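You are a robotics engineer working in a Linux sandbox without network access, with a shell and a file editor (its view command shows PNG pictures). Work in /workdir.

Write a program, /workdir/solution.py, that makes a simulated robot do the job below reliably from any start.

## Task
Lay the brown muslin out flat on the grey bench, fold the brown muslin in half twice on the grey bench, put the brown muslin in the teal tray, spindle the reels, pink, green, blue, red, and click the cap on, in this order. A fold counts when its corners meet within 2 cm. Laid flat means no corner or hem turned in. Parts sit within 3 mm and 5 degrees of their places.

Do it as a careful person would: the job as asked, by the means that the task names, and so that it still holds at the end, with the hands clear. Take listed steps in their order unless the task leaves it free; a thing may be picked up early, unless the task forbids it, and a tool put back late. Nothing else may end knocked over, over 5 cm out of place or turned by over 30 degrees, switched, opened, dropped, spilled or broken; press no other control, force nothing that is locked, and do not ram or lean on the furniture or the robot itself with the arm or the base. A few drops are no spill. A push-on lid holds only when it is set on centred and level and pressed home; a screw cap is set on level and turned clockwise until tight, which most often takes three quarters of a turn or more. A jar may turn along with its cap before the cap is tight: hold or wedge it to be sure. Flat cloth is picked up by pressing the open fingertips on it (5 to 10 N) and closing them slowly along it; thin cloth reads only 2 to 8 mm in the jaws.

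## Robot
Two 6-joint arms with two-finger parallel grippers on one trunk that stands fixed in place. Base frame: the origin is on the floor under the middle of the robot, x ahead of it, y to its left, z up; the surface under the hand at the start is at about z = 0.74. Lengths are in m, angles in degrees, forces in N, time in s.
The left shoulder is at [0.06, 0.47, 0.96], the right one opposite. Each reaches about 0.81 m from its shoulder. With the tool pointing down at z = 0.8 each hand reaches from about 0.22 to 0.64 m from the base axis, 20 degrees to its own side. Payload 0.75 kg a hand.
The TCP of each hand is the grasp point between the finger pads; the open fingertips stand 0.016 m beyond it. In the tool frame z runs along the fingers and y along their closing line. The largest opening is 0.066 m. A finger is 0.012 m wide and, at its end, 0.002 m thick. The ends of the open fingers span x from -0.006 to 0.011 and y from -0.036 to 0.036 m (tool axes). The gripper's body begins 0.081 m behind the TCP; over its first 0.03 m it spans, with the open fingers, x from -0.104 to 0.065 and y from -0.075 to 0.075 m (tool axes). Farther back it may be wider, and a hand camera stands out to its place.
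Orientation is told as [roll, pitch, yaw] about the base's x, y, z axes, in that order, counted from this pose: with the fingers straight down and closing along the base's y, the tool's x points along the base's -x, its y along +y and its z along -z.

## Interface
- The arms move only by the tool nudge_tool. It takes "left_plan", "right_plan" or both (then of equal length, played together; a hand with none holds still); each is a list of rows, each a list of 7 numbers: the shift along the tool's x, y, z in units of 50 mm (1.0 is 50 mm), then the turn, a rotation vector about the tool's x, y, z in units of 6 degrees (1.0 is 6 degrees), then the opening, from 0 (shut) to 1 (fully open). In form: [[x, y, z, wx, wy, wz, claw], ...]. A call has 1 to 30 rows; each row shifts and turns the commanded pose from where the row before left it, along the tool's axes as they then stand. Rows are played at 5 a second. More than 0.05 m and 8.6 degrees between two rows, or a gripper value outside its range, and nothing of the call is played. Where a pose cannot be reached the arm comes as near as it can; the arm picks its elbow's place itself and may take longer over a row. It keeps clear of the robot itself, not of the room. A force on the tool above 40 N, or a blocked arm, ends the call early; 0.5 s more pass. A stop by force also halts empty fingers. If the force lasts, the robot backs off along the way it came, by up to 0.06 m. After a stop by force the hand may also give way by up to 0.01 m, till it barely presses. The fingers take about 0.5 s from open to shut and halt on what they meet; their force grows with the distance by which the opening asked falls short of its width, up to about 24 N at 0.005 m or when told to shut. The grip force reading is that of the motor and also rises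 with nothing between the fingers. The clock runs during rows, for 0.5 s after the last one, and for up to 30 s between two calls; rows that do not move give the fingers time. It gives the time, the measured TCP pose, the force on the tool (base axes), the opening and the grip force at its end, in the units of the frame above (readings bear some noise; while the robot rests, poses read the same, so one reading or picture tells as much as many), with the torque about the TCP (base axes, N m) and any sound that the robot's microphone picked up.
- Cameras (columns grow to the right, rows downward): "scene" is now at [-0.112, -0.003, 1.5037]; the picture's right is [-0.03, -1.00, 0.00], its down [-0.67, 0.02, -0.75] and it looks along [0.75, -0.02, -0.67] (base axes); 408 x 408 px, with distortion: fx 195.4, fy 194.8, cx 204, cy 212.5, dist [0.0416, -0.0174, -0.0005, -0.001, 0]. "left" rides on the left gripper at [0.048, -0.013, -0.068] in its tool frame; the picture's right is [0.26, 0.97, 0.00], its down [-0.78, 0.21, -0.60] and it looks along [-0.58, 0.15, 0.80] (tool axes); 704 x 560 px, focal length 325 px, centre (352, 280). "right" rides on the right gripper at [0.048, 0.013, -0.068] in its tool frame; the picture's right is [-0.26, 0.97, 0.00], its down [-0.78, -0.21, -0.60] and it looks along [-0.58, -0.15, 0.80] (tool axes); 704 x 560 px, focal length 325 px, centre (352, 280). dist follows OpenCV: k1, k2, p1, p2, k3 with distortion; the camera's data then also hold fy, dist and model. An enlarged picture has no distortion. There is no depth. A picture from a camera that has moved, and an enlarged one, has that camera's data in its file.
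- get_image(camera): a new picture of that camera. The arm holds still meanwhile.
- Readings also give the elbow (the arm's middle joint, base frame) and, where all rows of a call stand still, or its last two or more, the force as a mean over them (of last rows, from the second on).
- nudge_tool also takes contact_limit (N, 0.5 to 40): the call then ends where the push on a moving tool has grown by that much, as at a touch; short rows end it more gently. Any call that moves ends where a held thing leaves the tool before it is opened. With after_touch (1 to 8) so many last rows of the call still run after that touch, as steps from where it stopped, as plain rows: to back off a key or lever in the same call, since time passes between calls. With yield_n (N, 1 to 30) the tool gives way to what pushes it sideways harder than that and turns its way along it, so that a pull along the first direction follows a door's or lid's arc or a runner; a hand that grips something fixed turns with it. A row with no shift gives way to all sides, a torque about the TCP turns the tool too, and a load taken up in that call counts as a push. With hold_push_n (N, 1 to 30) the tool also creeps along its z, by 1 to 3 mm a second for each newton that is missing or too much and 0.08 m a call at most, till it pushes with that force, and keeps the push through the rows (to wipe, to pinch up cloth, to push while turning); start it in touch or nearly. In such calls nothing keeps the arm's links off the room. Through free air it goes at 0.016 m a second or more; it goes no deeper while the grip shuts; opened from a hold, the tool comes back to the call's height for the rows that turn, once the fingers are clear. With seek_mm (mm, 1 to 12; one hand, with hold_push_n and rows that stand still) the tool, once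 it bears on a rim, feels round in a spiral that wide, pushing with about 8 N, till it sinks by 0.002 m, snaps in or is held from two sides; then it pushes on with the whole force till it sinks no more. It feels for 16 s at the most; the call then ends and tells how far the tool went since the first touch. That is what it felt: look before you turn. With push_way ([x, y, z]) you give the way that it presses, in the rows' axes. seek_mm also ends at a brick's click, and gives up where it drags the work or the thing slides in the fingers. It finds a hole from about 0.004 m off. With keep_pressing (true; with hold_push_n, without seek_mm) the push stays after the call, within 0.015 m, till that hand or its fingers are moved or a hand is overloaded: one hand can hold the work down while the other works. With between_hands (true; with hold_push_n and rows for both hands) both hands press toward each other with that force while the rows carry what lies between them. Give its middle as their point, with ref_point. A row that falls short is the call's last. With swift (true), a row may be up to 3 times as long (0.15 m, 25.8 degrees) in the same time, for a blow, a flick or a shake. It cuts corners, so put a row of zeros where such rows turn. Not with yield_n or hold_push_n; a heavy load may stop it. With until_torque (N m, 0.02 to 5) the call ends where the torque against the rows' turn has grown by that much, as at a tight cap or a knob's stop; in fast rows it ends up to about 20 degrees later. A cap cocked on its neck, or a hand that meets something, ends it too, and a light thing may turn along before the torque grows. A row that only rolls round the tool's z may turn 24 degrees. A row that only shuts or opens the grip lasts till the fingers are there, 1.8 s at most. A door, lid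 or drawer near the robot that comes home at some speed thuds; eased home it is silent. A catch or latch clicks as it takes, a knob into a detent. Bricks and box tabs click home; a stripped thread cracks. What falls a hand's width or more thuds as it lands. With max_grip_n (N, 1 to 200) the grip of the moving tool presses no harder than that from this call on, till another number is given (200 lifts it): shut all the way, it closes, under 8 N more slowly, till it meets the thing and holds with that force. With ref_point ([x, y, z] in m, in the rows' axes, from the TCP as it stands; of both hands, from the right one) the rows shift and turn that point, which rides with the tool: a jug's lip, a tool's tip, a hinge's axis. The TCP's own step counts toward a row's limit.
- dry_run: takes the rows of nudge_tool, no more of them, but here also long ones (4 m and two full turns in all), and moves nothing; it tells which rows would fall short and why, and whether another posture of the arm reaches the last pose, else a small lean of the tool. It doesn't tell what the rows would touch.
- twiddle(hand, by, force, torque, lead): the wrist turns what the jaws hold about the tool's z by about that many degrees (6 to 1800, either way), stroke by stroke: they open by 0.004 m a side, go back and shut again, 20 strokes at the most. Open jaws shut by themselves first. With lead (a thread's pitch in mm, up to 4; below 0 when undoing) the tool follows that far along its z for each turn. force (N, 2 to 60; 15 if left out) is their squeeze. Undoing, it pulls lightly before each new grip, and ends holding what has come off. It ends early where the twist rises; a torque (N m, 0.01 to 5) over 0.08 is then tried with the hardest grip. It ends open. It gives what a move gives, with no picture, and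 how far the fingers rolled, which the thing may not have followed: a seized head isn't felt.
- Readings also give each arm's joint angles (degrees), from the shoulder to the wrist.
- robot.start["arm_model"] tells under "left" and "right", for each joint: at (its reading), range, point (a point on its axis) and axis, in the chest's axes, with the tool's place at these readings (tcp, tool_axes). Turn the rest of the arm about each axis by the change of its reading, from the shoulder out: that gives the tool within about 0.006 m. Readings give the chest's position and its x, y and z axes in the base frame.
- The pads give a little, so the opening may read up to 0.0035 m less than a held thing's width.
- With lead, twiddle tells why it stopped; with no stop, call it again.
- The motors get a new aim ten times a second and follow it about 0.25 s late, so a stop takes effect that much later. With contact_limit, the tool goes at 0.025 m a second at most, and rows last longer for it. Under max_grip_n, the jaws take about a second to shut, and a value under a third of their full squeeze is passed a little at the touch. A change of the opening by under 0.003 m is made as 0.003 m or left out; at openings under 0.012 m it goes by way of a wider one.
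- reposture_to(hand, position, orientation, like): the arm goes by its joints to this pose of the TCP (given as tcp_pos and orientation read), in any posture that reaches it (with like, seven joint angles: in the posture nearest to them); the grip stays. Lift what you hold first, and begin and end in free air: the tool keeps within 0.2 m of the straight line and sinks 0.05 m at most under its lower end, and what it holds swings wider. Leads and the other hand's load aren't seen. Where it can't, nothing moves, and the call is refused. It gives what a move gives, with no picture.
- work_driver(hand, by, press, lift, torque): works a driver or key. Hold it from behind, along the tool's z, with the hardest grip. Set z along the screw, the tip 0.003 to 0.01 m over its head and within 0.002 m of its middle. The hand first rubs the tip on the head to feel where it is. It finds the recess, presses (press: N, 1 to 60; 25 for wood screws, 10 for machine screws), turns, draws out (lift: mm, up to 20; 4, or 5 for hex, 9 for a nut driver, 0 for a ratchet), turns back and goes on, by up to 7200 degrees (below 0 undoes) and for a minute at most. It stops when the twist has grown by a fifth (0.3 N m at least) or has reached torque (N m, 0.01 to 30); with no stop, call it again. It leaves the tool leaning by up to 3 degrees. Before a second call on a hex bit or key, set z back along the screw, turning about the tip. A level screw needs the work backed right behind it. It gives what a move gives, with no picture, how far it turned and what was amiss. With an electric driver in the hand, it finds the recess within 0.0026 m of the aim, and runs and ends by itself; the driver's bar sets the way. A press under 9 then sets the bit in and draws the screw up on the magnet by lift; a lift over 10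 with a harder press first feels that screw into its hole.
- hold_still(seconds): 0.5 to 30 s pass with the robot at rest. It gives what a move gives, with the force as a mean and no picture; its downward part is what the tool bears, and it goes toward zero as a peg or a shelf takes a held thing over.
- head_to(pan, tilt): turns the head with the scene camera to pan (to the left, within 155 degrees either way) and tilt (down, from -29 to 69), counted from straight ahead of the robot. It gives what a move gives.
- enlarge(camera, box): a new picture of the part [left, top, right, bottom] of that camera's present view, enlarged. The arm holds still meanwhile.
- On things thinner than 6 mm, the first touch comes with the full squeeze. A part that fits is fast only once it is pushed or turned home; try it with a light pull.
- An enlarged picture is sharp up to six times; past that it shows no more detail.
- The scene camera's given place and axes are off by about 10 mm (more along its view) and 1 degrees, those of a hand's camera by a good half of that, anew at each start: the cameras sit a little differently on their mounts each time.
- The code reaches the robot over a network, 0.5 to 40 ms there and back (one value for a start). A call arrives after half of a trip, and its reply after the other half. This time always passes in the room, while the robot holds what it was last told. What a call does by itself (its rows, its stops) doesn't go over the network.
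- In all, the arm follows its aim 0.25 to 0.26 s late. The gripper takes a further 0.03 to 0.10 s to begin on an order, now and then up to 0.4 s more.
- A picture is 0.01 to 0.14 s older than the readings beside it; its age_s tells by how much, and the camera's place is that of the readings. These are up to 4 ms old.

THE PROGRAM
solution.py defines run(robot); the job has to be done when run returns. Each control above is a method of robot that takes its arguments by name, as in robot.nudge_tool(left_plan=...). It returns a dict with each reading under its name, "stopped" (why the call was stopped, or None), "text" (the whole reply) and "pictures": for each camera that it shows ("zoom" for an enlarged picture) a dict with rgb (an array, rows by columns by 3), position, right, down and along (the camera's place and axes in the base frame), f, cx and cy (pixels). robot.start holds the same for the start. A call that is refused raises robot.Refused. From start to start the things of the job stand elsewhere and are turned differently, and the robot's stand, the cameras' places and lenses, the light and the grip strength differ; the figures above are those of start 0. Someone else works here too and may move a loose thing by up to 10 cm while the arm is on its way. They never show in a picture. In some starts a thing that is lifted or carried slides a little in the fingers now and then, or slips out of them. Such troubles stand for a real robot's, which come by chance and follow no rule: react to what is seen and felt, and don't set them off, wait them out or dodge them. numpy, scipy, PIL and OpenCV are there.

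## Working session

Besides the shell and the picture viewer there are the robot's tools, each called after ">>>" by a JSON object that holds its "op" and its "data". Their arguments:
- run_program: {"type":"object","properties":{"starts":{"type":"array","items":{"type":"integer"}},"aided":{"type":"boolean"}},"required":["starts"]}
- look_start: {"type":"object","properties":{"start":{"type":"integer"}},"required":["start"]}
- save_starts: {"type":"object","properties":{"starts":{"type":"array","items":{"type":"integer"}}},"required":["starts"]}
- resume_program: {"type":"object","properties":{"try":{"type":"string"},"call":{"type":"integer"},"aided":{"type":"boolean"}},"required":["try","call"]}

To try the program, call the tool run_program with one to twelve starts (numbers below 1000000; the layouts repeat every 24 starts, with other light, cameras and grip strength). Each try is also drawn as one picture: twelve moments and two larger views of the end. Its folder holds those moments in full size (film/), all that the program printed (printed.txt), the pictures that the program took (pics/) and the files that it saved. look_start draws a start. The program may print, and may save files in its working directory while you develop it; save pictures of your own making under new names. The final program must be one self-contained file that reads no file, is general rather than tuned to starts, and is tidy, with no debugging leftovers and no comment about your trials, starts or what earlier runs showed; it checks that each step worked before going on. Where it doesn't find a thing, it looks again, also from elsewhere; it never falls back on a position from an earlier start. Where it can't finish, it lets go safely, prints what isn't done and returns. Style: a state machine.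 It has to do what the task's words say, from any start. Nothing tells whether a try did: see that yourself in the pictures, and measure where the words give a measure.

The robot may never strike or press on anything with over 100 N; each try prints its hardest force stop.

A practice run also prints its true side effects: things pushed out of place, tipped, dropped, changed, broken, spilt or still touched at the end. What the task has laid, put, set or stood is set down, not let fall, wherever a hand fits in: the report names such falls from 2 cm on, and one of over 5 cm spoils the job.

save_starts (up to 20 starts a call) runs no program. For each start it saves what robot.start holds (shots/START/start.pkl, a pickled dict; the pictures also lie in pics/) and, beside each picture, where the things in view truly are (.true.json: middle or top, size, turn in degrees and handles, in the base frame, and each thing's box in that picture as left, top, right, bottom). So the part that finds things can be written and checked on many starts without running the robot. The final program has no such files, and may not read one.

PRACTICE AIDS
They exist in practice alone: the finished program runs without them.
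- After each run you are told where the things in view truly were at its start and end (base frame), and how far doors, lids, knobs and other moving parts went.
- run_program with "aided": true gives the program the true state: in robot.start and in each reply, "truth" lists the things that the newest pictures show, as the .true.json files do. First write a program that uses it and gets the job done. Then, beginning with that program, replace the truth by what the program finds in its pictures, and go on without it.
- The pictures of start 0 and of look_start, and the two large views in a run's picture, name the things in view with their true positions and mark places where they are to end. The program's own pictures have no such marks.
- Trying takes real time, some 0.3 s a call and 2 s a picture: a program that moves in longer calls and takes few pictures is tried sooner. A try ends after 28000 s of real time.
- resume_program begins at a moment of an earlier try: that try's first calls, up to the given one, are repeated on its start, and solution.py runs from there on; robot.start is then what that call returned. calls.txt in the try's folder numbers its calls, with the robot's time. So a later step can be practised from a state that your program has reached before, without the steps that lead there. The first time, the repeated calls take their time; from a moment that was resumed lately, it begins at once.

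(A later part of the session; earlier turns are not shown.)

>>> {"op": "run_program", "data": {"starts": [48,49,50,51,52,53,54,55,56,57,58,59], "aided": false}}

```text
start 48: the program ran to its end; ended at 1123 s after 715 calls; force stops 0; side effects: none; picture: runs/182_start48/film.png
truly, at the start (base frame, m): brown muslin middle [0.532, -0.039, 0.761], its own corners [[0.489, -0.046, 0.741], [0.537, -0.135, 0.744], [0.537, 0.036, 0.764], [0.536, 0.086, 0.741]], 18% lying open; grey bench top [0.68, 0.035, 0.74], turned -90.0 degrees; tray top [0.504, 0.28, 0.745], turned -84.0 degrees; pink lace reel middle [0.429, -0.33, 0.76], turned 25.0 degrees; green lace reel middle [0.359, -0.155, 0.756], turned -7.0 degrees; blue lace reel middle [0.46, -0.222, 0.76], turned -90.0 degrees; red lace reel middle [0.305, -0.319, 0.756], turned -143.0 degrees; wooden end cap middle [0.639, -0.286, 0.748], turned 97.0 degrees; small project board middle [0.47, -0.27, 0.744], turned -90.0 degrees; reel spindle middle [0.56, -0.245, 0.805], turned -90.0 degrees
truly, at the end (base frame, m): brown muslin middle [0.517, 0.264, 0.751], its own corners [[0.452, 0.162, 0.746], [0.457, 0.165, 0.748], [0.452, 0.164, 0.747], [0.449, 0.167, 0.746]], 24% lying open; grey bench top [0.68, 0.035, 0.74], turned -90.0 degrees; tray top [0.505, 0.277, 0.745], turned -84.0 degrees; pink lace reel middle [0.558, -0.246, 0.774], turned 30.0 degrees; green lace reel middle [0.557, -0.246, 0.796], turned -30.0 degrees; blue lace reel middle [0.558, -0.246, 0.818], turned -128.0 degrees; red lace reel middle [0.558, -0.246, 0.84], turned -151.0 degrees; wooden end cap middle [0.557, -0.246, 0.861], turned 50.0 degrees; small project board middle [0.47, -0.27, 0.744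], turned -90.0 degrees; reel spindle middle [0.557, -0.246, 0.805], turned -90.0 degrees; teal tray middle [0.505, 0.277, 0.755], turned -84.0 degrees; yellow t-shirt middle [0.643, 0.55, 0.772], its own corners (two of the hem, then the upper outer ends) [[0.564, 0.545, 0.741], [0.636, 0.553, 0.741], [0.692, 0.451, 0.741], [0.588, 0.626, 0.741]], the middle of its top edge [0.727, 0.527, 0.745], 20% lying open
Gave up in 'check_cap' (the muslin does not lie flat). Not done: clicking the cap on

start 49: the program ran to its end; ended at 656 s after 447 calls; force stops 0; side effects: none; picture: runs/182_start49/film.png
truly, at the start (base frame, m): brown muslin middle [0.48, 0.016, 0.76], its own corners [[0.443, -0.01, 0.741], [0.496, -0.1, 0.745], [0.476, 0.095, 0.772], [0.447, 0.132, 0.742]], 20% lying open; grey bench top [0.68, 0.035, 0.74], turned -90.0 degrees; tray top [0.506, 0.293, 0.745], turned -91.0 degrees; pink lace reel middle [0.473, -0.341, 0.76], turned 76.0 degrees; green lace reel middle [0.354, -0.195, 0.76], turned -47.0 degrees; blue lace reel middle [0.304, -0.316, 0.756], turned -174.0 degrees; red lace reel middle [0.383, -0.383, 0.756], turned 93.0 degrees; wooden end cap middle [0.519, -0.163, 0.751], turned 178.0 degrees; small project board middle [0.47, -0.27, 0.744], turned -90.0 degrees; reel spindle middle [0.56, -0.245, 0.805], turned -90.0 degrees; teal tray middle [0.506, 0.293, 0.755], turned -91.0 degrees
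truly, at the end (base frame, m): brown muslin middle [0.516, 0.279, 0.748], its own corners [[0.432, 0.191, 0.747], [0.433, 0.199, 0.747], [0.433, 0.192, 0.746], [0.438, 0.193, 0.758]], 25% lying open; grey bench top [0.68, 0.035, 0.74], turned -90.0 degrees; tray top [0.509, 0.288, 0.745], turned -90.0 degrees; pink lace reel middle [0.564, -0.242, 0.774], turned 96.0 degrees; green lace reel middle [0.563, -0.242, 0.796], turned -66.0 degrees; blue lace reel middle [0.563, -0.242, 0.818], turned 176.0 degrees; red lace reel middle [0.563, -0.242, 0.84], turned 101.0 degrees; small project board middle [0.471, -0.27, 0.744], turned -90.0 degrees; reel spindle middle [0.563, -0.242, 0.805], turned -93.0 degrees; teal tray middle [0.509, 0.288, 0.755], turned -90.0 degrees; yellow t-shirt middle [0.643, 0.549, 0.772], its own corners (two of the hem, then the upper outer ends) [[0.564, 0.545, 0.741], [0.636, 0.553, 0.741], [0.692, 0.451, 0.741], [0.588, 0.626, 0.741]], the middle of its top edge [0.727, 0.527, 0.745], 20% lying open

start 50: the program ran to its end; ended at 757 s after 448 calls; force stops 0; side effects: ck tray was pushed out of place; picture: runs/182_start50/film.png
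truly, at the start (base frame, m): brown muslin middle [0.5, 0.064, 0.762], its own corners [[0.459, 0.047, 0.741], [0.488, -0.046, 0.751], [0.482, 0.107, 0.779], [0.511, 0.212, 0.774]], 21% lying open; grey bench top [0.63, 0.085, 0.74], turned -90.0 degrees; tray top [0.396, 0.29, 0.745], turned -95.0 degrees; pink lace reel middle [0.44, -0.332, 0.757], turned -127.0 degrees; green lace reel middle [0.287, -0.113, 0.757], turned -53.0 degrees; blue lace reel middle [0.394, -0.2, 0.76], turned -176.0 degrees; red lace reel middle [0.303, -0.245, 0.76], turned 113.0 degrees; wooden end cap middle [0.625, -0.27, 0.751], turned -59.0 degrees; teal tray middle [0.396, 0.29, 0.755], turned -95.0 degrees; small project board middle [0.42, -0.22, 0.744], turned -90.0 degrees; reel spindle middle [0.51, -0.195, 0.805], turned -90.0 degrees
truly, at the end (base frame, m): brown muslin middle [0.399, 0.119, 0.75], its own corners [[0.389, 0.298, 0.746], [0.392, 0.273, 0.741], [0.421, -0.046, 0.741], [0.347, -0.018, 0.751]], 30% lying open; grey bench top [0.63, 0.085, 0.74], turned -90.0 degrees; tray top [0.374, 0.622, 0.745], turned -90.0 degrees; pink lace reel middle [0.44, -0.332, 0.757], turned -127.0 degrees; green lace reel middle [0.287, -0.113, 0.757], turned -53.0 degrees; blue lace reel middle [0.394, -0.2, 0.76], turned -176.0 degrees; red lace reel middle [0.303, -0.245, 0.76], turned 113.0 degrees; wooden end cap middle [0.625, -0.27, 0.751], turned -59.0 degrees; teal tray middle [0.374, 0.622, 0.755], turned -90.0 degrees; small project board middle [0.42, -0.22, 0.744], turned -90.0 degrees; reel spindle middle [0.51, -0.195, 0.805], turned -90.0 degrees; yellow t-shirt middle [0.593, 0.601, 0.772], its own corners (two of the hem, then the upper outer ends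) [[0.515, 0.596, 0.741], [0.586, 0.603, 0.741], [0.642, 0.501, 0.741], [0.54, 0.681, 0.741]], the middle of its top edge [0.677, 0.577, 0.745], 20% lying open
Gave up in 'spread' (the muslin has not opened out). Not done: laying the muslin flat; folding it twice; putting it in the tray; putting the tray back; spindling the reels; clicking the cap on

start 51: the program ran to its end; ended at 782 s after 447 calls; force stops 1, the hardest at 40 N; side effects: ck tray was pushed out of place; picture: runs/182_start51/film.png
truly, at the start (base frame, m): brown muslin middle [0.53, 0.102, 0.764], its own corners [[0.491, 0.093, 0.741], [0.502, 0.006, 0.745], [0.496, 0.15, 0.789], [0.52, 0.244, 0.746]], 19% lying open; tray top [0.429, 0.311, 0.745], turned -101.0 degrees; pink lace reel middle [0.403, -0.218, 0.76], turned -4.0 degrees; green lace reel middle [0.301, -0.189, 0.76], turned -166.0 degrees; blue lace reel middle [0.389, -0.111, 0.757], turned -77.0 degrees; red lace reel middle [0.415, -0.324, 0.757], turned 7.0 degrees; wooden end cap middle [0.52, -0.285, 0.757], turned -90.0 degrees; small project board middle [0.42, -0.22, 0.744], turned -90.0 degrees; reel spindle middle [0.51, -0.195, 0.805], turned -90.0 degrees; teal tray middle [0.429, 0.311, 0.755], turned -101.0 degrees
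truly, at the end (base frame, m): brown muslin middle [0.407, 0.107, 0.743], its own corners [[0.323, -0.053, 0.741], [0.318, 0.262, 0.743], [0.32, 0.269, 0.741], [0.328, -0.051, 0.741]], 47% lying open; grey bench top [0.63, 0.085, 0.74], turned -90.0 degrees; tray top [0.362, 0.622, 0.745], turned -89.0 degrees; pink lace reel middle [0.403, -0.218, 0.76], turned -4.0 degrees; green lace reel middle [0.301, -0.189, 0.76], turned -166.0 degrees; blue lace reel middle [0.389, -0.111, 0.757], turned -77.0 degrees; red lace reel middle [0.415, -0.324, 0.757], turned 7.0 degrees; teal tray middle [0.362, 0.622, 0.755], turned -89.0 degrees; small project board middle [0.42, -0.22, 0.744], turned -90.0 degrees; reel spindle middle [0.51, -0.195, 0.805], turned -90.0 degrees; yellow t-shirt middle [0.593, 0.599, 0.772], its own corners (two of the hem, then the upper outer ends) [[0.514, 0.595, 0.741], [0.586, 0.603, 0.741], [0.642, 0.501, 0.741], [0.538, 0.676, 0.741]], the middle of its top edge [0.677, 0.577, 0.745], 20% lying open
Gave up in 'spread' (no upright pleat has risen in the middle of the strip). Not done: laying the muslin flat; folding it twice; putting it in the tray; putting the tray back; spindling the reels; clicking the cap on

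start 52: the program ran to its end; ended at 786 s after 454 calls; force stops 0; side effects: ck tray was pushed out of place; picture: runs/182_start52/film.png
truly, at the start (base frame, m): brown muslin middle [0.516, -0.039, 0.762], its own corners [[0.48, -0.024, 0.741], [0.483, -0.151, 0.745], [0.507, 0.025, 0.781], [0.584, 0.088, 0.741]], 19% lying open; grey bench top [0.68, 0.035, 0.74], turned -90.0 degrees; tray top [0.472, 0.279, 0.745], turned -68.0 degrees; pink lace reel middle [0.507, -0.347, 0.76], turned 81.0 degrees; green lace reel middle [0.311, -0.229, 0.758], turned -123.0 degrees; blue lace reel middle [0.453, -0.206, 0.76], turned -100.0 degrees; red lace reel middle [0.422, -0.308, 0.76], turned -35.0 degrees; wooden end cap middle [0.588, -0.315, 0.757], turned -99.0 degrees; small project board middle [0.47, -0.27, 0.744], turned -90.0 degrees; reel spindle middle [0.56, -0.245, 0.805], turned -90.0 degrees; teal tray middle [0.472, 0.279, 0.755], turned -68.0 degrees
truly, at the end (base frame, m): brown muslin middle [0.502, 0.139, 0.743], its own corners [[0.535, 0.318, 0.751], [0.553, 0.004, 0.757], [0.368, -0.051, 0.741], [0.352, 0.299, 0.758]], 71% lying open; grey bench top [0.68, 0.035, 0.74], turned -90.0 degrees; tray top [0.416, 0.575, 0.745], turned -88.0 degrees; pink lace reel middle [0.507, -0.347, 0.76], turned 81.0 degrees; green lace reel middle [0.311, -0.229, 0.758], turned -123.0 degrees; blue lace reel middle [0.453, -0.206, 0.76], turned -100.0 degrees; red lace reel middle [0.422, -0.308, 0.76], turned -35.0 degrees; wooden end cap middle [0.588, -0.315, 0.757], turned -99.0 degrees; teal tray middle [0.416, 0.575, 0.755], turned -88.0 degrees; small project board middle [0.47, -0.27, 0.744], turned -90.0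 degrees; reel spindle middle [0.56, -0.245, 0.805], turned -90.0 degrees; yellow t-shirt middle [0.643, 0.549, 0.772], its own corners (two of the hem, then the upper outer ends) [[0.564, 0.545, 0.741], [0.636, 0.553, 0.741], [0.692, 0.451, 0.741], [0.588, 0.626, 0.741]], the middle of its top edge [0.727, 0.527, 0.745], 20% lying open
Gave up in 'move_tray_aside' (the muslin does not lie flat). Not done: laying the muslin flat; folding it twice; putting it in the tray; putting the tray back; spindling the reels; clicking the cap on

start 53: the program ran to its end; ended at 801 s after 518 calls; force stops 0; side effects: none; picture: runs/182_start53/film.png
truly, at the start (base frame, m): brown muslin middle [0.541, 0.033, 0.766], its own corners [[0.498, 0.031, 0.741], [0.522, -0.075, 0.743], [0.528, 0.096, 0.784], [0.606, 0.15, 0.741]], 18% lying open; tray top [0.406, 0.294, 0.745], turned -93.0 degrees; pink lace reel middle [0.419, -0.328, 0.757], turned -125.0 degrees; green lace reel middle [0.293, -0.109, 0.756], turned -21.0 degrees; blue lace reel middle [0.497, -0.281, 0.76], turned -89.0 degrees; red lace reel middle [0.326, -0.219, 0.76], turned 47.0 degrees; wooden end cap middle [0.431, -0.112, 0.751], turned -144.0 degrees; small project board middle [0.42, -0.22, 0.744], turned -90.0 degrees; reel spindle middle [0.51, -0.195, 0.805], turned -90.0 degrees; teal tray middle [0.406, 0.294, 0.755], turned -93.0 degrees
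truly, at the end (base frame, m): brown muslin middle [0.415, 0.284, 0.749], its own corners [[0.331, 0.195, 0.746], [0.337, 0.201, 0.751], [0.33, 0.2, 0.75], [0.329, 0.2, 0.748]], 25% lying open; grey bench top [0.63, 0.085, 0.74], turned -90.0 degrees; tray top [0.409, 0.293, 0.745], turned -91.0 degrees; pink lace reel middle [0.511, -0.195, 0.774], turned -114.0 degrees; green lace reel middle [0.512, -0.194, 0.796], turned -46.0 degrees; blue lace reel middle [0.512, -0.194, 0.818], turned -126.0 degrees; red lace reel middle [0.511, -0.195, 0.84], turned 36.0 degrees; wooden end cap middle [0.511, -0.195, 0.861], turned -178.0 degrees; small project board middle [0.42, -0.22, 0.744], turned -90.0 degrees; teal tray middle [0.409, 0.293, 0.755], turned -91.0 degrees; reel spindle middle [0.511, -0.195, 0.805], turned -90.0 degrees; yellow t-shirt middle [0.593, 0.6, 0.772], its own corners (two of the hem, then the upper outer ends) [[0.514, 0.596, 0.741], [0.586, 0.603, 0.741], [0.642, 0.501, 0.741], [0.538, 0.677, 0.741]], the middle of its top edge [0.677, 0.577, 0.745], 20% lying open

start 54: the program ran to its end; ended at 818 s after 495 calls; force stops 0; side effects: ck tray was pushed out of place; picture: runs/182_start54/film.png
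truly, at the start (base frame, m): brown muslin middle [0.471, -0.005, 0.76], its own corners [[0.436, 0.01, 0.741], [0.426, -0.118, 0.742], [0.465, 0.052, 0.764], [0.549, 0.134, 0.741]], 23% lying open; grey bench top [0.68, 0.035, 0.74], turned -90.0 degrees; tray top [0.457, 0.343, 0.745], turned -86.0 degrees; pink lace reel middle [0.308, -0.251, 0.757], turned -164.0 degrees; green lace reel middle [0.35, -0.157, 0.756], turned -19.0 degrees; blue lace reel middle [0.469, -0.185, 0.76], turned 165.0 degrees; red lace reel middle [0.4, -0.252, 0.76], turned 3.0 degrees; wooden end cap middle [0.396, -0.362, 0.757], turned -49.0 degrees; small project board middle [0.47, -0.27, 0.744], turned -90.0 degrees; reel spindle middle [0.56, -0.245, 0.805], turned -90.0 degrees; teal tray middle [0.457, 0.343, 0.755], turned -86.0 degrees
truly, at the end (base frame, m): brown muslin middle [0.565, 0.111, 0.747], its own corners [[0.555, -0.037, 0.769], [0.516, 0.003, 0.746], [0.57, 0.33, 0.744], [0.42, 0.115, 0.741]], 40% lying open; grey bench top [0.68, 0.035, 0.74], turned -90.0 degrees; tray top [0.415, 0.571, 0.745], turned -90.0 degrees; pink lace reel middle [0.308, -0.251, 0.757], turned -164.0 degrees; green lace reel middle [0.35, -0.157, 0.756], turned -19.0 degrees; blue lace reel middle [0.469, -0.185, 0.76], turned 165.0 degrees; red lace reel middle [0.4, -0.252, 0.76], turned 3.0 degrees; wooden end cap middle [0.396, -0.362, 0.757], turned -49.0 degrees; teal tray middle [0.415, 0.571, 0.755], turned -90.0 degrees; small project board middle [0.47, -0.27, 0.744], turned -90.0 degrees; reel spindle middle [0.56, -0.245, 0.805], turned -90.0 degrees; yellow t-shirt middle [0.643, 0.549, 0.772], its own corners (two of the hem, then the upper outer ends) [[0.564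, 0.545, 0.741], [0.636, 0.553, 0.741], [0.692, 0.451, 0.741], [0.588, 0.626, 0.741]], the middle of its top edge [0.727, 0.527, 0.745], 20% lying open
Gave up in 'move_tray_aside' (the muslin does not lie flat). Not done: laying the muslin flat; folding it twice; putting it in the tray; putting the tray back; spindling the reels; clicking the cap on

start 55: the program ran to its end; ended at 779 s after 454 calls; force stops 0; side effects: ck tray was pushed out of place; picture: runs/182_start55/film.png
truly, at the start (base frame, m): brown muslin middle [0.558, -0.026, 0.764], its own corners [[0.521, -0.032, 0.741], [0.589, -0.116, 0.747], [0.533, 0.034, 0.784], [0.508, 0.091, 0.741]], 18% lying open; grey bench top [0.68, 0.035, 0.74], turned -90.0 degrees; tray top [0.477, 0.278, 0.745], turned -99.0 degrees; pink lace reel middle [0.453, -0.347, 0.76], turned 80.0 degrees; green lace reel middle [0.328, -0.155, 0.756], turned -33.0 degrees; blue lace reel middle [0.612, -0.324, 0.76], turned 91.0 degrees; red lace reel middle [0.31, -0.372, 0.757], turned 111.0 degrees; wooden end cap middle [0.449, -0.158, 0.748], turned -96.0 degrees; small project board middle [0.47, -0.27, 0.744], turned -90.0 degrees; reel spindle middle [0.56, -0.245, 0.805], turned -90.0 degrees; teal tray middle [0.477, 0.278, 0.755], turned -99.0 degrees
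truly, at the end (base frame, m): brown muslin middle [0.438, 0.143, 0.752], its own corners [[0.421, 0.293, 0.759], [0.444, 0.313, 0.752], [0.502, 0.065, 0.741], [0.42, -0.032, 0.764]], 32% lying open; grey bench top [0.68, 0.035, 0.74], turned -90.0 degrees; tray top [0.422, 0.565, 0.745], turned -90.0 degrees; pink lace reel middle [0.453, -0.347, 0.76], turned 80.0 degrees; green lace reel middle [0.328, -0.155, 0.756], turned -33.0 degrees; blue lace reel middle [0.612, -0.324, 0.76], turned 91.0 degrees; red lace reel middle [0.31, -0.372, 0.757], turned 111.0 degrees; wooden end cap middle [0.449, -0.158, 0.748], turned -96.0 degrees; teal tray middle [0.422, 0.565, 0.755], turned -90.0 degrees; small project board middle [0.47, -0.27, 0.744], turned -90.0 degrees; reel spindle middle [0.56, -0.245, 0.805], turned -90.0 degrees; yellow t-shirt middle [0.643, 0.55, 0.772], its own corners (two of the hem, then the upper outer ends) [[0.564, 0.546, 0.741], [0.636, 0.553, 0.741], [0.692, 0.451, 0.741], [0.588, 0.626, 0.741]], the middle of its top edge [0.727, 0.527, 0.745], 20% lying open
Gave up in 'spread' (the muslin has not opened out). Not done: laying the muslin flat; folding it twice; putting it in the tray; putting the tray back; spindling the reels; clicking the cap on

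start 56: the program ran to its end; ended at 802 s after 448 calls; force stops 0; side effects: ck tray was pushed out of place; picture: runs/182_start56/film.png
truly, at the start (base frame, m): brown muslin middle [0.5, 0.088, 0.761], its own corners [[0.469, 0.075, 0.741], [0.523, -0.005, 0.75], [0.485, 0.158, 0.772], [0.481, 0.207, 0.741]], 19% lying open; grey bench top [0.63, 0.085, 0.74], turned -90.0 degrees; tray top [0.391, 0.362, 0.745], turned -84.0 degrees; pink lace reel middle [0.415, -0.268, 0.76], turned -90.0 degrees; green lace reel middle [0.316, -0.11, 0.757], turned -166.0 degrees; blue lace reel middle [0.402, -0.182, 0.76], turned 150.0 degrees; red lace reel middle [0.319, -0.295, 0.76], turned -139.0 degrees; wooden end cap middle [0.381, -0.333, 0.748], turned -90.0 degrees; small project board middle [0.42, -0.22, 0.744], turned -90.0 degrees; reel spindle middle [0.51, -0.195, 0.805], turned -90.0 degrees
truly, at the end (base frame, m): brown muslin middle [0.473, 0.146, 0.744], its own corners [[0.313, 0.317, 0.741], [0.492, 0.292, 0.741], [0.496, 0.013, 0.761], [0.371, -0.022, 0.754]], 64% lying open; grey bench top [0.63, 0.085, 0.74], turned -90.0 degrees; tray top [0.367, 0.626, 0.745], turned -89.0 degrees; pink lace reel middle [0.415, -0.268, 0.76], turned -90.0 degrees; green lace reel middle [0.316, -0.11, 0.757], turned -166.0 degrees; blue lace reel middle [0.402, -0.182, 0.76], turned 150.0 degrees; red lace reel middle [0.319, -0.295, 0.76], turned -139.0 degrees; wooden end cap middle [0.381, -0.333, 0.748], turned -90.0 degrees; teal tray middle [0.367, 0.626, 0.755], turned -89.0 degrees; small project board middle [0.42, -0.22, 0.744], turned -90.0 degrees; reel spindle middle [0.51, -0.195, 0.805], turned -90.0 degrees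; yellow t-shirt middle [0.593, 0.599, 0.772], its own corners (two of the hem, then the upper outer ends) [[0.514, 0.595, 0.741], [0.586, 0.603, 0.741], [0.642, 0.501, 0.741], [0.538, 0.676, 0.741]], the middle of its top edge [0.677, 0.577, 0.745], 20% lying open
Gave up in 'move_tray_aside' (the muslin does not lie flat). Not done: laying the muslin flat; folding it twice; putting it in the tray; putting the tray back; spindling the reels; clicking the cap on

start 57: the program ran to its end; ended at 775 s after 435 calls; force stops 0; side effects: ck tray was pushed out of place; picture: runs/182_start57/film.png
truly, at the start (base frame, m): brown muslin middle [0.5, 0.081, 0.765], its own corners [[0.458, 0.077, 0.741], [0.532, -0.008, 0.751], [0.49, 0.119, 0.781], [0.506, 0.221, 0.746]], 18% lying open; grey bench top [0.63, 0.085, 0.74], turned -90.0 degrees; tray top [0.446, 0.307, 0.745], turned -97.0 degrees; pink lace reel middle [0.39, -0.307, 0.76], turned -142.0 degrees; green lace reel middle [0.288, -0.169, 0.76], turned 26.0 degrees; blue lace reel middle [0.41, -0.12, 0.759], turned 139.0 degrees; red lace reel middle [0.294, -0.285, 0.76], turned -67.0 degrees; wooden end cap middle [0.352, -0.226, 0.757], turned 175.0 degrees; small project board middle [0.42, -0.22, 0.744], turned -90.0 degrees; reel spindle middle [0.51, -0.195, 0.805], turned -90.0 degrees
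truly, at the end (base frame, m): brown muslin middle [0.533, 0.137, 0.75], its own corners [[0.505, 0.281, 0.762], [0.557, -0.037, 0.741], [0.523, -0.032, 0.741], [0.448, 0.201, 0.741]], 29% lying open; grey bench top [0.63, 0.085, 0.74], turned -90.0 degrees; tray top [0.365, 0.622, 0.745], turned -90.0 degrees; pink lace reel middle [0.39, -0.307, 0.76], turned -142.0 degrees; green lace reel middle [0.288, -0.169, 0.76], turned 26.0 degrees; blue lace reel middle [0.41, -0.12, 0.759], turned 139.0 degrees; red lace reel middle [0.294, -0.285, 0.76], turned -67.0 degrees; wooden end cap middle [0.352, -0.226, 0.757], turned 175.0 degrees; teal tray middle [0.365, 0.622, 0.755], turned -90.0 degrees; small project board middle [0.42, -0.22, 0.744], turned -90.0 degrees; reel spindle middle [0.51, -0.195, 0.805], turned -90.0 degrees; yellow t-shirt middle [0.593, 0.599, 0.772], its own corners (two of the hem, then the upper outer ends) [[0.514, 0.595, 0.741], [0.586, 0.603, 0.741], [0.642, 0.501, 0.741], [0.538, 0.676, 0.741]], the middle of its top edge [0.677, 0.577, 0.745], 20% lying open
Gave up in 'move_tray_aside' (the muslin does not lie flat). Not done: laying the muslin flat; folding it twice; putting it in the tray; putting the tray back; spindling the reels; clicking the cap on

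start 58: the program ran to its end; ended at 754 s after 447 calls; force stops 0; side effects: ck tray was pushed out of place; picture: runs/182_start58/film.png
truly, at the start (base frame, m): brown muslin middle [0.487, -0.021, 0.762], its own corners [[0.445, -0.031, 0.741], [0.497, -0.125, 0.753], [0.475, 0.052, 0.773], [0.453, 0.102, 0.741]], 18% lying open; grey bench top [0.68, 0.035, 0.74], turned -90.0 degrees; tray top [0.443, 0.359, 0.745], turned -84.0 degrees; pink lace reel middle [0.483, -0.353, 0.76], turned -169.0 degrees; green lace reel middle [0.309, -0.229, 0.757], turned -21.0 degrees; blue lace reel middle [0.462, -0.165, 0.757], turned -96.0 degrees; red lace reel middle [0.38, -0.345, 0.76], turned 31.0 degrees; wooden end cap middle [0.405, -0.193, 0.757], turned -166.0 degrees; small project board middle [0.47, -0.27, 0.744], turned -90.0 degrees; reel spindle middle [0.56, -0.245, 0.805], turned -90.0 degrees
truly, at the end (base frame, m): brown muslin middle [0.503, 0.134, 0.743], its own corners [[0.544, -0.038, 0.755], [0.356, -0.038, 0.741], [0.351, 0.302, 0.757], [0.558, 0.3, 0.742]], 74% lying open; grey bench top [0.68, 0.035, 0.74], turned -90.0 degrees; tray top [0.417, 0.577, 0.745], turned -90.0 degrees; pink lace reel middle [0.483, -0.353, 0.76], turned -169.0 degrees; green lace reel middle [0.309, -0.229, 0.757], turned -21.0 degrees; blue lace reel middle [0.462, -0.165, 0.757], turned -96.0 degrees; red lace reel middle [0.38, -0.345, 0.76], turned 31.0 degrees; wooden end cap middle [0.405, -0.193, 0.757], turned -166.0 degrees; teal tray middle [0.417, 0.577, 0.755], turned -90.0 degrees; small project board middle [0.47, -0.27, 0.744], turned -90.0 degrees; reel spindle middle [0.56, -0.245, 0.805], turned -90.0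 degrees; yellow t-shirt middle [0.643, 0.55, 0.772], its own corners (two of the hem, then the upper outer ends) [[0.564, 0.546, 0.741], [0.636, 0.553, 0.741], [0.692, 0.451, 0.741], [0.588, 0.626, 0.741]], the middle of its top edge [0.727, 0.527, 0.745], 20% lying open
Gave up in 'move_tray_aside' (the muslin does not lie flat). Not done: laying the muslin flat; folding it twice; putting it in the tray; putting the tray back; spindling the reels; clicking the cap on

start 59: the program ran to its end; ended at 763 s after 433 calls; force stops 0; side effects: ck tray was pushed out of place; picture: runs/182_start59/film.png
truly, at the start (base frame, m): brown muslin middle [0.569, -0.014, 0.763], its own corners [[0.536, -0.027, 0.741], [0.582, -0.119, 0.761], [0.543, 0.045, 0.779], [0.559, 0.116, 0.741]], 18% lying open; grey bench top [0.68, 0.035, 0.74], turned -90.0 degrees; tray top [0.429, 0.381, 0.745], turned -89.0 degrees; pink lace reel middle [0.501, -0.349, 0.76], turned 86.0 degrees; green lace reel middle [0.335, -0.231, 0.76], turned -94.0 degrees; blue lace reel middle [0.432, -0.204, 0.76], turned 102.0 degrees; red lace reel middle [0.304, -0.31, 0.756], turned -102.0 degrees; wooden end cap middle [0.42, -0.271, 0.757], turned 124.0 degrees; small project board middle [0.47, -0.27, 0.744], turned -90.0 degrees; reel spindle middle [0.56, -0.245, 0.805], turned -90.0 degrees; teal tray middle [0.429, 0.381, 0.755], turned -89.0 degrees
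truly, at the end (base frame, m): brown muslin middle [0.501, 0.123, 0.743], its own corners [[0.374, -0.067, 0.741], [0.524, -0.011, 0.76], [0.542, 0.313, 0.745], [0.339, 0.274, 0.745]], 72% lying open; grey bench top [0.68, 0.035, 0.74], turned -90.0 degrees; tray top [0.42, 0.565, 0.745], turned -90.0 degrees; pink lace reel middle [0.501, -0.349, 0.76], turned 86.0 degrees; green lace reel middle [0.335, -0.231, 0.76], turned -94.0 degrees; blue lace reel middle [0.432, -0.204, 0.76], turned 102.0 degrees; red lace reel middle [0.304, -0.31, 0.756], turned -102.0 degrees; wooden end cap middle [0.42, -0.271, 0.757], turned 124.0 degrees; teal tray middle [0.42, 0.565, 0.755], turned -90.0 degrees; small project board middle [0.47, -0.27, 0.744], turned -90.0 degrees; reel spindle middle [0.56, -0.245, 0.805], turned -90.0 degrees; yellow t-shirt middle [0.643, 0.55, 0.772], its own corners (two of the hem, then the upper outer ends) [[0.564, 0.545, 0.741], [0.636, 0.553, 0.741], [0.692, 0.451, 0.741], [0.588, 0.626, 0.741]], the middle of its top edge [0.727, 0.527, 0.745], 20% lying open
Gave up in 'move_tray_aside' (the muslin does not lie flat). Not done: laying the muslin flat; folding it twice; putting it in the tray; putting the tray back; spindling the reels; clicking the cap on
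```

```bash
cd /workdir && cp solution.py /tmp/solution_182.py && cp -r src /tmp/src_182 && ls runs/182_start50 runs/182_start50/pics | head -30 && head -c 1500 runs/182_start50/calls.txt
```

```text
runs/182_start50:
calls.txt
film
film.png
pics
printed.txt
solution.py

runs/182_start50/pics:
000_left.json
000_left.png
000_right.json
000_right.png
000_scene.json
000_scene.png
003_scene.json
003_scene.png
004_zoom.json
004_zoom.png
005_zoom.json
005_zoom.png
006_zoom.json
006_zoom.png
008_right.json
008_right.png
010_right.json
010_right.png
013_right.json
013_right.png
015_right.json
1 1.2 s head_to
2 4.7 s nudge_tool
3 4.7 s get_image
4 4.7 s enlarge
5 4.9 s enlarge
6 4.9 s enlarge
7 6.7 s nudge_tool
8 6.7 s get_image
9 9.1 s nudge_tool
10 9.1 s get_image
11 11.5 s nudge_tool
12 11.5 s get_image
13 16.3 s nudge_tool
14 16.3 s get_image
15 18.7 s nudge_tool
16 18.7 s get_image
17 20.3 s nudge_tool
18 20.3 s get_image
19 21.9 s nudge_tool
20 21.9 s get_image
21 27.5 s nudge_tool
22 27.5 s get_image
23 30.5 s nudge_tool
24 30.5 s get_image
25 32.9 s nudge_tool
26 35.2 s nudge_tool
27 35.2 s get_image
28 38.1 s nudge_tool
29 38.1 s get_image
30 42.6 s nudge_tool
31 42.6 s get_image
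32 45.0 s nudge_tool
33 45.0 s get_image
34 47.0 s nudge_tool
35 47.0 s get_image
36 53.9 s nudge_tool
37 54.8 s nudge_tool
38 54.8 s get_image
39 57.2 s nudge_tool
40 57.2 s get_image
41 59.8 s nudge_tool
42 59.8 s get_image
43 63.2 s nudge_tool
44 63.2 s get_image
45 65.4 s nudge_tool
46 71.8 s enlarge
47 72.0 s enlarge
48 78.0 s nudge_tool
49 78.0 s get_image
50 78.8 s nudge_tool
51 79.5 s nudge_tool
52 80.2 s nudge_tool
53 80.9 s nudge_tool
54 82.4 s nudge_tool
55 83.4 s nudge_tool
56 91.1 s nudge_tool
57 92.5 s nudge_tool
58 95.8 s nudge_tool
59 98.9 s nudge_tool
60 102.8 s nudge_tool
61 104.4 s nudge_tool
62 105.3 s nudge_tool
63 106.6 s nudge_tool
64 110.2 s nudge_tool
65 110.2 s enlarge
66 110.3 s enlarge
67 112.9 s nudge_tool
68 113.6 s nudge_tool
69 114.4 s nudge_tool
70 115.5 s nudge_tool
71 116.6 s nudge_tool
72 121.1 s nudge_tool
73 121.9 s nudge_tool
74 123.4 s nudge
```

```bash
cd /workdir && cat src/g_muslin.py | grep -v "#D" | sed -n 420,760p
```

```text
        self.release(["left"])
        sheet = self.see()
        tip = sheet.tip_toward(162).index
        inward = perp(unit(sheet.beside(tip, -0.02) - sheet.beside(tip, -0.1)))
        self.take_one("left", self.edge_grip("left", sheet.beside(tip, -FLAP), inward, heading(inward)))
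        self.lay_by_hem(sheet)

    def plan_hem(self, sheet):
        """Both hands' grips beside the part of the outline that looks most like a hem, or None."""
        choices = []
        for a, b in itertools.permutations(sheet.tips(), 2):
            length, inward = norm(b.point - a.point), perp(unit(b.point - a.point))
            bow = np.abs((sheet.arc(a.index, b.index) - a.point) @ inward).max()
            rest = sheet.arc(b.index, a.index)
            rest = rest[(rest - a.point) @ inward > FLAP - 0.005]
            if not (0.24 < length < 0.365 and bow < 0.04 and len(rest)):
                continue
            right, left = sorted((rest[0], rest[-1]), key=lambda point: point[1])
            plans = {hand: self.plan_grip(hand, sheet, point, heading(left - right) - 90)
                     for hand, point in (("left", left), ("right", right))}
            if all(plans.values()) and hands_apart({h: hover_pose(grip) for h, (_, grip) in plans.items()}) > 0.03:
                doubt = abs(length - 0.338) / 0.03 + bow / 0.012 + corner_doubt(a) + corner_doubt(b) - 2 * inward[0]
                choices.append((doubt + sum(cost for cost, _ in plans.values()) / 4 + self.chance.random(),
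                                {h: grip for h, (_, grip) in plans.items()}))
        return min(choices, key=lambda choice: choice[0])[1] if choices else None

    def take_both(self, grips):
        if not all(grips.values()):
            raise Trouble("the muslin is out of reach")
        self.hover(grips)
        return {hand: self.take(hand, grip) for hand, grip in grips.items()}

    def take_top_layer(self, grips):
        """Like take_both, with ever smaller pinches until the jaws read no more than the top layer."""
        rig = self.rig
        self.hover(grips)
        for hand, grip in grips.items():
            for opening in TOP_PINCHES:
                grips[hand] = grip = self.aim(hand, grip)
                if self.pinch(hand, grip._replace(opening=opening), PINCH_PRESS - 1.0):
                    if rig.opening(hand) <= TWO_LAYERS or opening == TOP_PINCHES[-1]:
                        break
                    self.let_go([hand], 0.022)
                    rig.move({hand: hover_pose(grip)}, opening={hand: FULL_OPENING})
            else:
                raise Trouble("the fingers did not catch the top layer")
        return grips

    def lay_by_hem(self, sheet):
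        """Hang the cloth from both hands and draw it over the bench's edge, so that its lower hem lies open."""
        rig = self.rig
        span = (rig.tip("left") - rig.tip("right"))[:2]
        apart, centre, middle = norm(span) - 0.015, rig.tip("right")[:2] + span / 2, self.place[1] + CLOTH_SIDE / 2 + 0.005
        axes = {h: pointing(np.clip(wrap(yaw_of(rig.pose(h)[1]) + 90 - heading(span)), -80, 80)) for h in HANDS}
        lifted = {h: (at_height(centre + SIDE[h] * apart / 2 * unit(span) + 0.4 * (sheet.middle - centre), BENCH_Z + 0.15),
                      pointing(yaw_of(rig.pose(h)[1]))) for h in HANDS}
        if all(rig.arms[h].leaned_to_reach(*lifted[h]) is not None for h in HANDS):
            self.glide(lifted)
        self.glide({h: (np.array([self.front + 0.12, middle + SIDE[h] * apart / 2, BENCH_Z + 0.33]), axes[h]) for h in HANDS})
        apart, (hang, draw) = self.stretch(CLOTH_SIDE - 0.03), OPEN_DRAPE
        reach = 1 - 1.3 * max(CLOTH_SIDE - 0.05 - apart, 0.0)       # the farther left the right hand is, the less far ahead it gets
        self.drape(middle, apart, axes, (hang, [(reach * x, up) for x, up in draw]))
        self.release(HANDS)

    def lay_flat(self, grips, span):
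        """Lay the cloth out toward the robot, with the flap beyond the grips hanging over the edge, and draw that up."""
        apart, middle = span - 0.002, self.place[1] + CLOTH_SIDE / 2 - 0.015
        self.glide({h: (at_height(grip.spot + (0.06, 0.0), BENCH_Z + 0.16), grip.axes) for h, grip in grips.items()})
        routes = {h: [(np.array([self.front + x, middle + SIDE[h] * apart / 2, BENCH_Z + up]), tilted(pointing(-SIDE[h] * 90), tilt))
                      for x, up, tilt in FLAT_ROUTE] for h in HANDS}
        self.glide({h: route[0] for h, route in routes.items()})
        self.carry({h: route[1:] for h, route in routes.items()}, step=0.022)
        sheet = self.see()
        if sheet.share < 0.47:
            raise Trouble("the muslin has not opened out")
        self.slide(sheet, middle)

    def slide(self, sheet, middle):
        """Press the fingertips on the cloth behind its far corners, and slide it on until it lies well on the bench.

        The strokes draw apart a little, which keeps the cloth taut between them."""
        rig, strokes = self.rig, {}
        for hand, behind in (("left", 0.04), ("right", 0.07)):
            side = sheet.edge[SIDE[hand] * (sheet.edge[:, 1] - middle) > 0.08]
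            far = max(side[:, 0].max(initial=0.0), self.front + 0.21)
            spots = [np.array([x - behind, middle + SIDE[hand] * (CLOTH_SIDE / 2 - inset)])
                     for x, inset in zip(np.linspace(far, self.place[0] + CLOTH_SIDE, 5), (0.04, 0.029, 0.026, 0.024, 0.022))]
            axes = reachable_pose(rig, hand, at_height(spots[-1], BENCH_Z + 0.002), pointing(rig.arms[hand].heading_to(spots[2])))[1]
            strokes[hand] = [rig.arms[hand].pressing_pose(*bench_pose(spot, axes), -(2.5 + lean_of(axes) / 10) * UP) for spot in spots]
        for hand, ((place, axes), *_) in strokes.items():
            if rig.jaws[hand] == 0:
                self.let_go([hand], 0.03)
            travel(rig, {hand: (place + 0.025 * UP, axes)}, 0.83, opening={hand: 0.008})
            rig.follow({hand: [(place, axes)]}, step=0.01, pressing=True)
        rig.follow({h: stroke[1:] for h, stroke in strokes.items()}, step=0.012, pressing=True)
        rig.follow({h: [(stroke[-1][0] + 0.05 * UP, stroke[-1][1])] for h, stroke in strokes.items()}, step=0.015)
        park(rig)

    def drape(self, middle, apart, axes, route):
        """Hang the cloth in front of the bench and draw it up over the edge, which strokes its hem out."""
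        for part, step in zip(route, (0.03, 0.023)):
            self.carry({h: [(np.array([self.front + x, middle + SIDE[h] * apart / 2, BENCH_Z + up]), axes[h]) for x, up in part]
                        for h in HANDS}, step)

    # -- folding

    def fold_once(self, sheet):
        """Lift the cloth by the middles of two hems, so that its halves hang together, and lay them down."""
        grips = self.take_both(self.side_grips(sheet))
        apart = min(norm(grips["left"].spot - grips["right"].spot) - 0.002, CLOTH_SIDE - 0.026)
        self.carry({h: [(at_height(grip.spot, BENCH_Z + up), grip.axes) for up in (0.08, 0.2)] for h, grip in grips.items()}, 0.025)
        hang, draw = FOLDED_DRAPE
        draw += ((draw[-1][0] + max(STRIP_WITHIN_REACH - self.front, 0.001), draw[-1][1]),)
        self.drape(self.right + 0.16, apart, {h: pointing(-SIDE[h] * 90) for h in HANDS}, (hang, draw))
        self.release(HANDS, 0.03, rows=4)

    def raise_pleat(self, sheet):
        """Pinch the middle of the first crease and draw it along the bench, which raises a pleat through both layers.

        Gives the right hand's grip at the other end of the pleat."""
        near_right, far_right, far_left, near_left = (tip.corner for tip in sheet.corners())
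        crease = (far_left + far_right) / 2
        hems = (near_left + near_right) / 2
        along = unit(crease - hems)
        left = self.take_one("left", self.edge_grip("left", crease, -along, heading(along), 0.009))
        if self.rig.opening("left") < TWO_LAYERS:
            self.pinch_again("left", left)
        start = self.rig.tip("left")[:2]
        self.carry({"left": [(at_height(start + way * along, BENCH_Z + 0.008), left.axes) for way in (0.0, PLEAT_PULL)]}, 0.02)
        near_right, _, _, near_left = (tip.corner for tip in self.see().corners())
        middle = (near_left + near_right) / 2
        if CLOTH_SIDE - norm(near_left - near_right) < PLEAT_TAKE_UP or abs((middle - hems) @ perp(along)) > PLEAT_OFF_MIDDLE:
            raise Trouble("no upright pleat has risen in the middle of the strip")
        spot = middle + 0.015 * along
        axes = reachable_pose(self.rig, "right", at_height(spot, BENCH_Z + 0.003), pointing(heading(along), CLOSE_LEAN))[1]
        return Grip("edge", middle, spot, axes, PLEAT_FUNNEL[0][0])

    def take_pleat(self, grip):
        """Shut the right hand's fingers round the pleat without pressing on it, which would drag the top layer.

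        They narrow as they come down, which stands the pleat upright, and shut at its foot. Where a fold stands crosswise
        and holds them apart, they tip it over from the side."""
        rig = self.rig
        self.hover({"right": grip})
        spot = grip.spot + self.see_close("right", grip.spot).edge_shift(grip.target, unit(grip.spot - grip.target), 0.03, 0.06)
        funnel = [(*bench_pose(spot, grip.axes, rise), width) for width, rise in PLEAT_FUNNEL for _ in range(2)]
        rig.move({"right": funnel[0][:2]}, within=0.0015, opening={"right": grip.opening}, step=0.015)
        rig.play({"right": funnel[2:]})
        for aside in (0.0, -0.003, 0.003):
            if rig.jaws["right"] == 0:
                rig.set_jaws({"right": max(rig.opening("right") + 0.005, 0.0125)})
            rig.move({"right": bench_pose(spot + aside * grip.axes[:2, 1], grip.axes, 0.003)}, within=0.0015, step=0.005)
            rig.set_jaws({"right": 0.0}, rows=4)
            if rig.opening("right") < CROSSWISE:
                break
        if not FOUR_LAYERS[0] <= rig.opening("right") <= FOUR_LAYERS[1]:
            raise Trouble("the fingers did not catch all layers")

    def fold_twice(self, sheet):
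        """Lift the strip by the middles of its long edges, turn it in the air and lay it down as a square.

        A pinch at the hems would take the top layer alone, so the right hand takes a pleat that the left has raised."""
        self.take_pleat(self.raise_pleat(sheet))
        self.drape_square()

    def drape_square(self):
        """Lift the cloth by its second crease, turn it, hang it before the bench's edge and draw it up over that."""
        left, right = (self.rig.tip(h) for h in HANDS)
        start, yaw, apart = (left + right)[:2] / 2, heading(left - right), min(norm(left - right) - 0.002, CLOSE_SPAN)
        edge = np.array([self.front, min(self.right + CLOTH_SIDE / 4, SQUARE_WITHIN_REACH)])

        def carry(stations, step):
            self.carry({h: [(at_height(middle + SIDE[h] * apart / 2 * toward(way), BENCH_Z + up),
                             tilted(pointing(way, CLOSE_LEAN), tilt) if h == "right" else pointing(way))
                            for middle, up, way, tilt in stations] for h in HANDS}, step)

        carry([(start, up, yaw, 0) for up in (0.11, 0.2)], 0.023)
        carry([(start + t * (edge + (0.07, 0.0) - start), 0.2, yaw + t * (90 - yaw), 0) for t in (0.25, 0.5, 0.75, 1.0)], 0.022)
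        for part, step in zip(SQUARE_DRAPE, (0.03, 0.022)):
            carry([(edge + (x, 0.0), up, 90, tilt) for x, up, tilt in part], step)
        self.release(HANDS, 0.03, rows=4)

    # -- the tray

    def lay_in_tray(self, sheet, tray):
        """Take the square by its closed corner and draw it in over the tray's near right corner.

        It stays low all the way, since it would curl up if it hung."""
        way = tray[2] + 45
        tip = sheet.tip_toward(way).point
        spot = tip - BITE * toward(way)
        axes = self.rig.arms["left"].level_grip(at_height(spot, BENCH_Z), way)
        grip = self.take_one("left", None if axes is None else Grip("across", tip, spot, axes, 0.064))
        route = [(at_height(tray[:2] + along * toward(way), BENCH_Z + up), pointing(way)) for along, up in TRAY_ROUTE]
        self.carry({"left": [(at_height(grip.spot, route[0][0][2]), grip.axes)] + route}, 0.018)
        self.release(["left"], 0.03, rows=4)

    def take_off(self, sheet, tray):
        """Lift the cloth off the tray."""
        posts = self.posts
        self.posts = posts + [(*point, 0.006, BENCH_Z + TRAY_HEIGHT) for point in
                              polygon_edges(rectangle(tray[:2], np.full(2, TRAY_SIZE - 0.005), tray[2]), 0.0, 22, 0.0)[0][:, :2]]
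        try:
            self.fetch(sheet)
        finally:
            self.posts = posts
```

```bash
cd /workdir && export OMP_NUM_THREADS=1 && cat > dev/m182.py <<'EOF'
import sys,glob,os,cv2,numpy as np,json
def montage(starts,out,w=170,cols=11):
    rows=[]
    for s in starts:
        d=f'runs/182_start{s}'
        t={int(l.split()[0]):float(l.split()[1]) for l in open(d+'/calls.txt') if l[0].isdigit()}
        ims=[];last=-9
        for f in sorted(glob.glob(d+'/pics/*_zoom.png')):
            n=int(os.path.basename(f)[:3])
            if n<45: continue
            if t[n]-last<3: 
                continue
            last=t[n]
            im=cv2.imread(f); im=cv2.resize(im,(w,int(w*0.72)),interpolation=cv2.INTER_AREA)
            cv2.putText(im,f'{s}:{n} {t[n]:.0f}s',(2,12),0,0.42,(0,0,0),3);cv2.putText(im,f'{s}:{n} {t[n]:.0f}s',(2,12),0,0.42,(255,255,255),1)
            ims.append(im)
        while len(ims)%cols: ims.append(np.zeros_like(ims[0]))
        rows+= [np.hstack(ims[i:i+cols]) for i in range(0,len(ims),cols)]
    cv2.imwrite(out,np.vstack(rows))
montage([50,51,52],'/tmp/m_a.png');montage([54,55,56],'/tmp/m_b.png');montage([57,58,59],'/tmp/m_c.png');montage([48,49,53],'/tmp/m_d.png')
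EOF
python dev/m182.py
```

```text
Traceback (most recent call last):
  File "/workdir/dev/m182.py", line 20, in <module>
    montage([50,51,52],'/tmp/m_a.png');montage([54,55,56],'/tmp/m_b.png');montage([57,58,59],'/tmp/m_c.png');montage([48,49,53],'/tmp/m_d.png')
    ~~~~~~~^^^^^^^^^^^^^^^^^^^^^^^^^^^
  File "/workdir/dev/m182.py", line 11, in montage
    if t[n]-last<3:
       ~^^^
KeyError: 491
```

View /tmp/m_a.png

```text
The path /tmp/m_a.png does not exist. Please provide a valid path.
```

View /tmp/m_b.png

```text
The path /tmp/m_b.png does not exist. Please provide a valid path.
```

View /tmp/m_c.png

```text
The path /tmp/m_c.png does not exist. Please provide a valid path.
```

View /tmp/m_d.png

```text
The path /tmp/m_d.png does not exist. Please provide a valid path.
```

```bash
cd /workdir && export OMP_NUM_THREADS=1 && ls runs/182_start50/pics/*.png | wc -l; grep -c "get_image\|enlarge" runs/182_start50/calls.txt; ls runs/182_start50/pics/*.png | xargs -n1 basename | tr '\n' ' '; echo; grep "enlarge\|get_image" runs/182_start50/calls.txt | awk '{printf "%s:%s:%s ",$1,$2,substr($4,1,1)}'; cat runs/182_start50/pics/004_zoom.json; wc -l runs/182_start50/calls.txt
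```

```text
82
79
000_left.png 000_right.png 000_scene.png 003_scene.png 004_zoom.png 005_zoom.png 006_zoom.png 008_right.png 010_right.png 013_right.png 015_right.png 018_right.png 020_right.png 022_right.png 025_right.png 027_right.png 031_left.png 034_left.png 036_left.png 039_left.png 041_left.png 045_left.png 047_left.png 050_left.png 052_left.png 055_zoom.png 057_zoom.png 060_left.png 081_zoom.png 082_zoom.png 095_zoom.png 096_zoom.png 099_left.png 112_zoom.png 115_right.png 139_zoom.png 141_left.png 160_zoom.png 161_zoom.png 164_left.png 170_right.png 183_zoom.png 196_zoom.png 197_zoom.png 198_zoom.png 200_left.png 210_right.png 227_zoom.png 229_left.png 247_zoom.png 249_right.png 270_zoom.png 271_zoom.png 272_zoom.png 274_left.png 286_zoom.png 291_zoom.png 294_left.png 306_zoom.png 308_right.png 330_zoom.png 332_left.png 353_zoom.png 354_zoom.png 356_left.png 365_right.png 377_zoom.png 389_zoom.png 390_zoom.png 391_zoom.png 393_left.png 401_right.png 417_zoom.png 419_left.png 429_zoom.png 431_right.png 448_zoom.png 450_left.png 456_right.png 468_right.png 479_right.png 491_zoom.png 
3:4.7:g 4:4.7:e 5:4.9:e 6:4.9:e 8:6.7:g 10:9.1:g 12:11.5:g 14:16.3:g 16:18.7:g 18:20.3:g 20:21.9:g 22:27.5:g 24:30.5:g 27:35.2:g 29:38.1:g 31:42.6:g 33:45.0:g 35:47.0:g 38:54.8:g 40:57.2:g 42:59.8:g 44:63.2:g 46:71.8:e 47:72.0:e 49:78.0:g 65:110.2:e 66:110.3:e 77:127.1:e 78:127.3:e 80:132.4:g 91:154.7:e 93:158.4:g 114:189.8:e 116:192.7:g 133:227.6:e 134:227.8:e 136:232.3:g 142:240.1:g 153:259.4:e 165:282.5:e 166:282.8:e 167:282.8:e 169:287.4:g 178:297.9:g 193:325.0:e 195:328.2:g 212:350.0:e 214:353.7:g 233:393.0:e 234:393.0:e 235:393.2:e 237:397.0:g 248:421.9:e 253:429.3:e 255:433.4:g 266:458.4:e 268:462.1:g 289:494.1:e 291:497.1:g 311:529.5:e 312:529.7:e 314:534.4:g 322:544.0:g 333:567.7:e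 345:591.7:e 346:591.9:e 347:592.0:e 349:596.4:g 356:605.4:g 371:638.6:e 373:641.8:g 383:653.8:e 385:657.4:g 401:676.6:e 403:681.1:g 409:692.7:g 420:706.1:g 431:719.2:g 442:741.9:e {"position": [-0.1181, -0.0001, 1.4936], "right": [-0.0004, -1.0, 0.0], "down": [-0.7436, 0.0003, -0.6686], "along": [0.6686, -0.0003, -0.7436], "f": 302.8, "cx": 204.3, "cy": 192.5, "age_s": 0.033}448 runs/182_start50/calls.txt
```

```bash
cd /workdir && export OMP_NUM_THREADS=1 && cat > dev/m182.py <<'EOF'
import sys,glob,os,cv2,numpy as np,json
def shots(s):
    d=f'runs/182_start{s}'
    calls=[(int(l.split()[0]),float(l.split()[1])) for l in open(d+'/calls.txt') if 'enlarge' in l]
    fs=sorted(glob.glob(d+'/pics/*_zoom.png'))
    return [(f,n,t) for f,(n,t) in zip(fs,calls)]
def montage(starts,out,w=180,cols=11):
    rows=[]
    for s in starts:
        ims=[];sh=shots(s)
        for i,(f,n,t) in enumerate(sh):
            if t<100 or (i+1<len(sh) and sh[i+1][2]-t<2): continue
            im=cv2.imread(f); im=cv2.resize(im,(w,int(w*0.72)),interpolation=cv2.INTER_AREA)
            cv2.putText(im,f'{s}:{n} {t:.0f}s',(2,12),0,0.42,(0,0,0),3);cv2.putText(im,f'{s}:{n} {t:.0f}s',(2,12),0,0.42,(255,255,255),1)
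            ims.append(im)
        while len(ims)%cols: ims.append(np.zeros_like(ims[0]))
        rows+= [np.hstack(ims[i:i+cols]) for i in range(0,len(ims),cols)]
    cv2.imwrite(out,np.vstack(rows))
if __name__=='__main__':
    montage([50,51,52],'/tmp/m_a.png');montage([54,55,56],'/tmp/m_b.png');montage([57,58,59],'/tmp/m_c.png');montage([48,49,53],'/tmp/m_d.png')
EOF
python dev/m182.py
```

```text
(no output)
```

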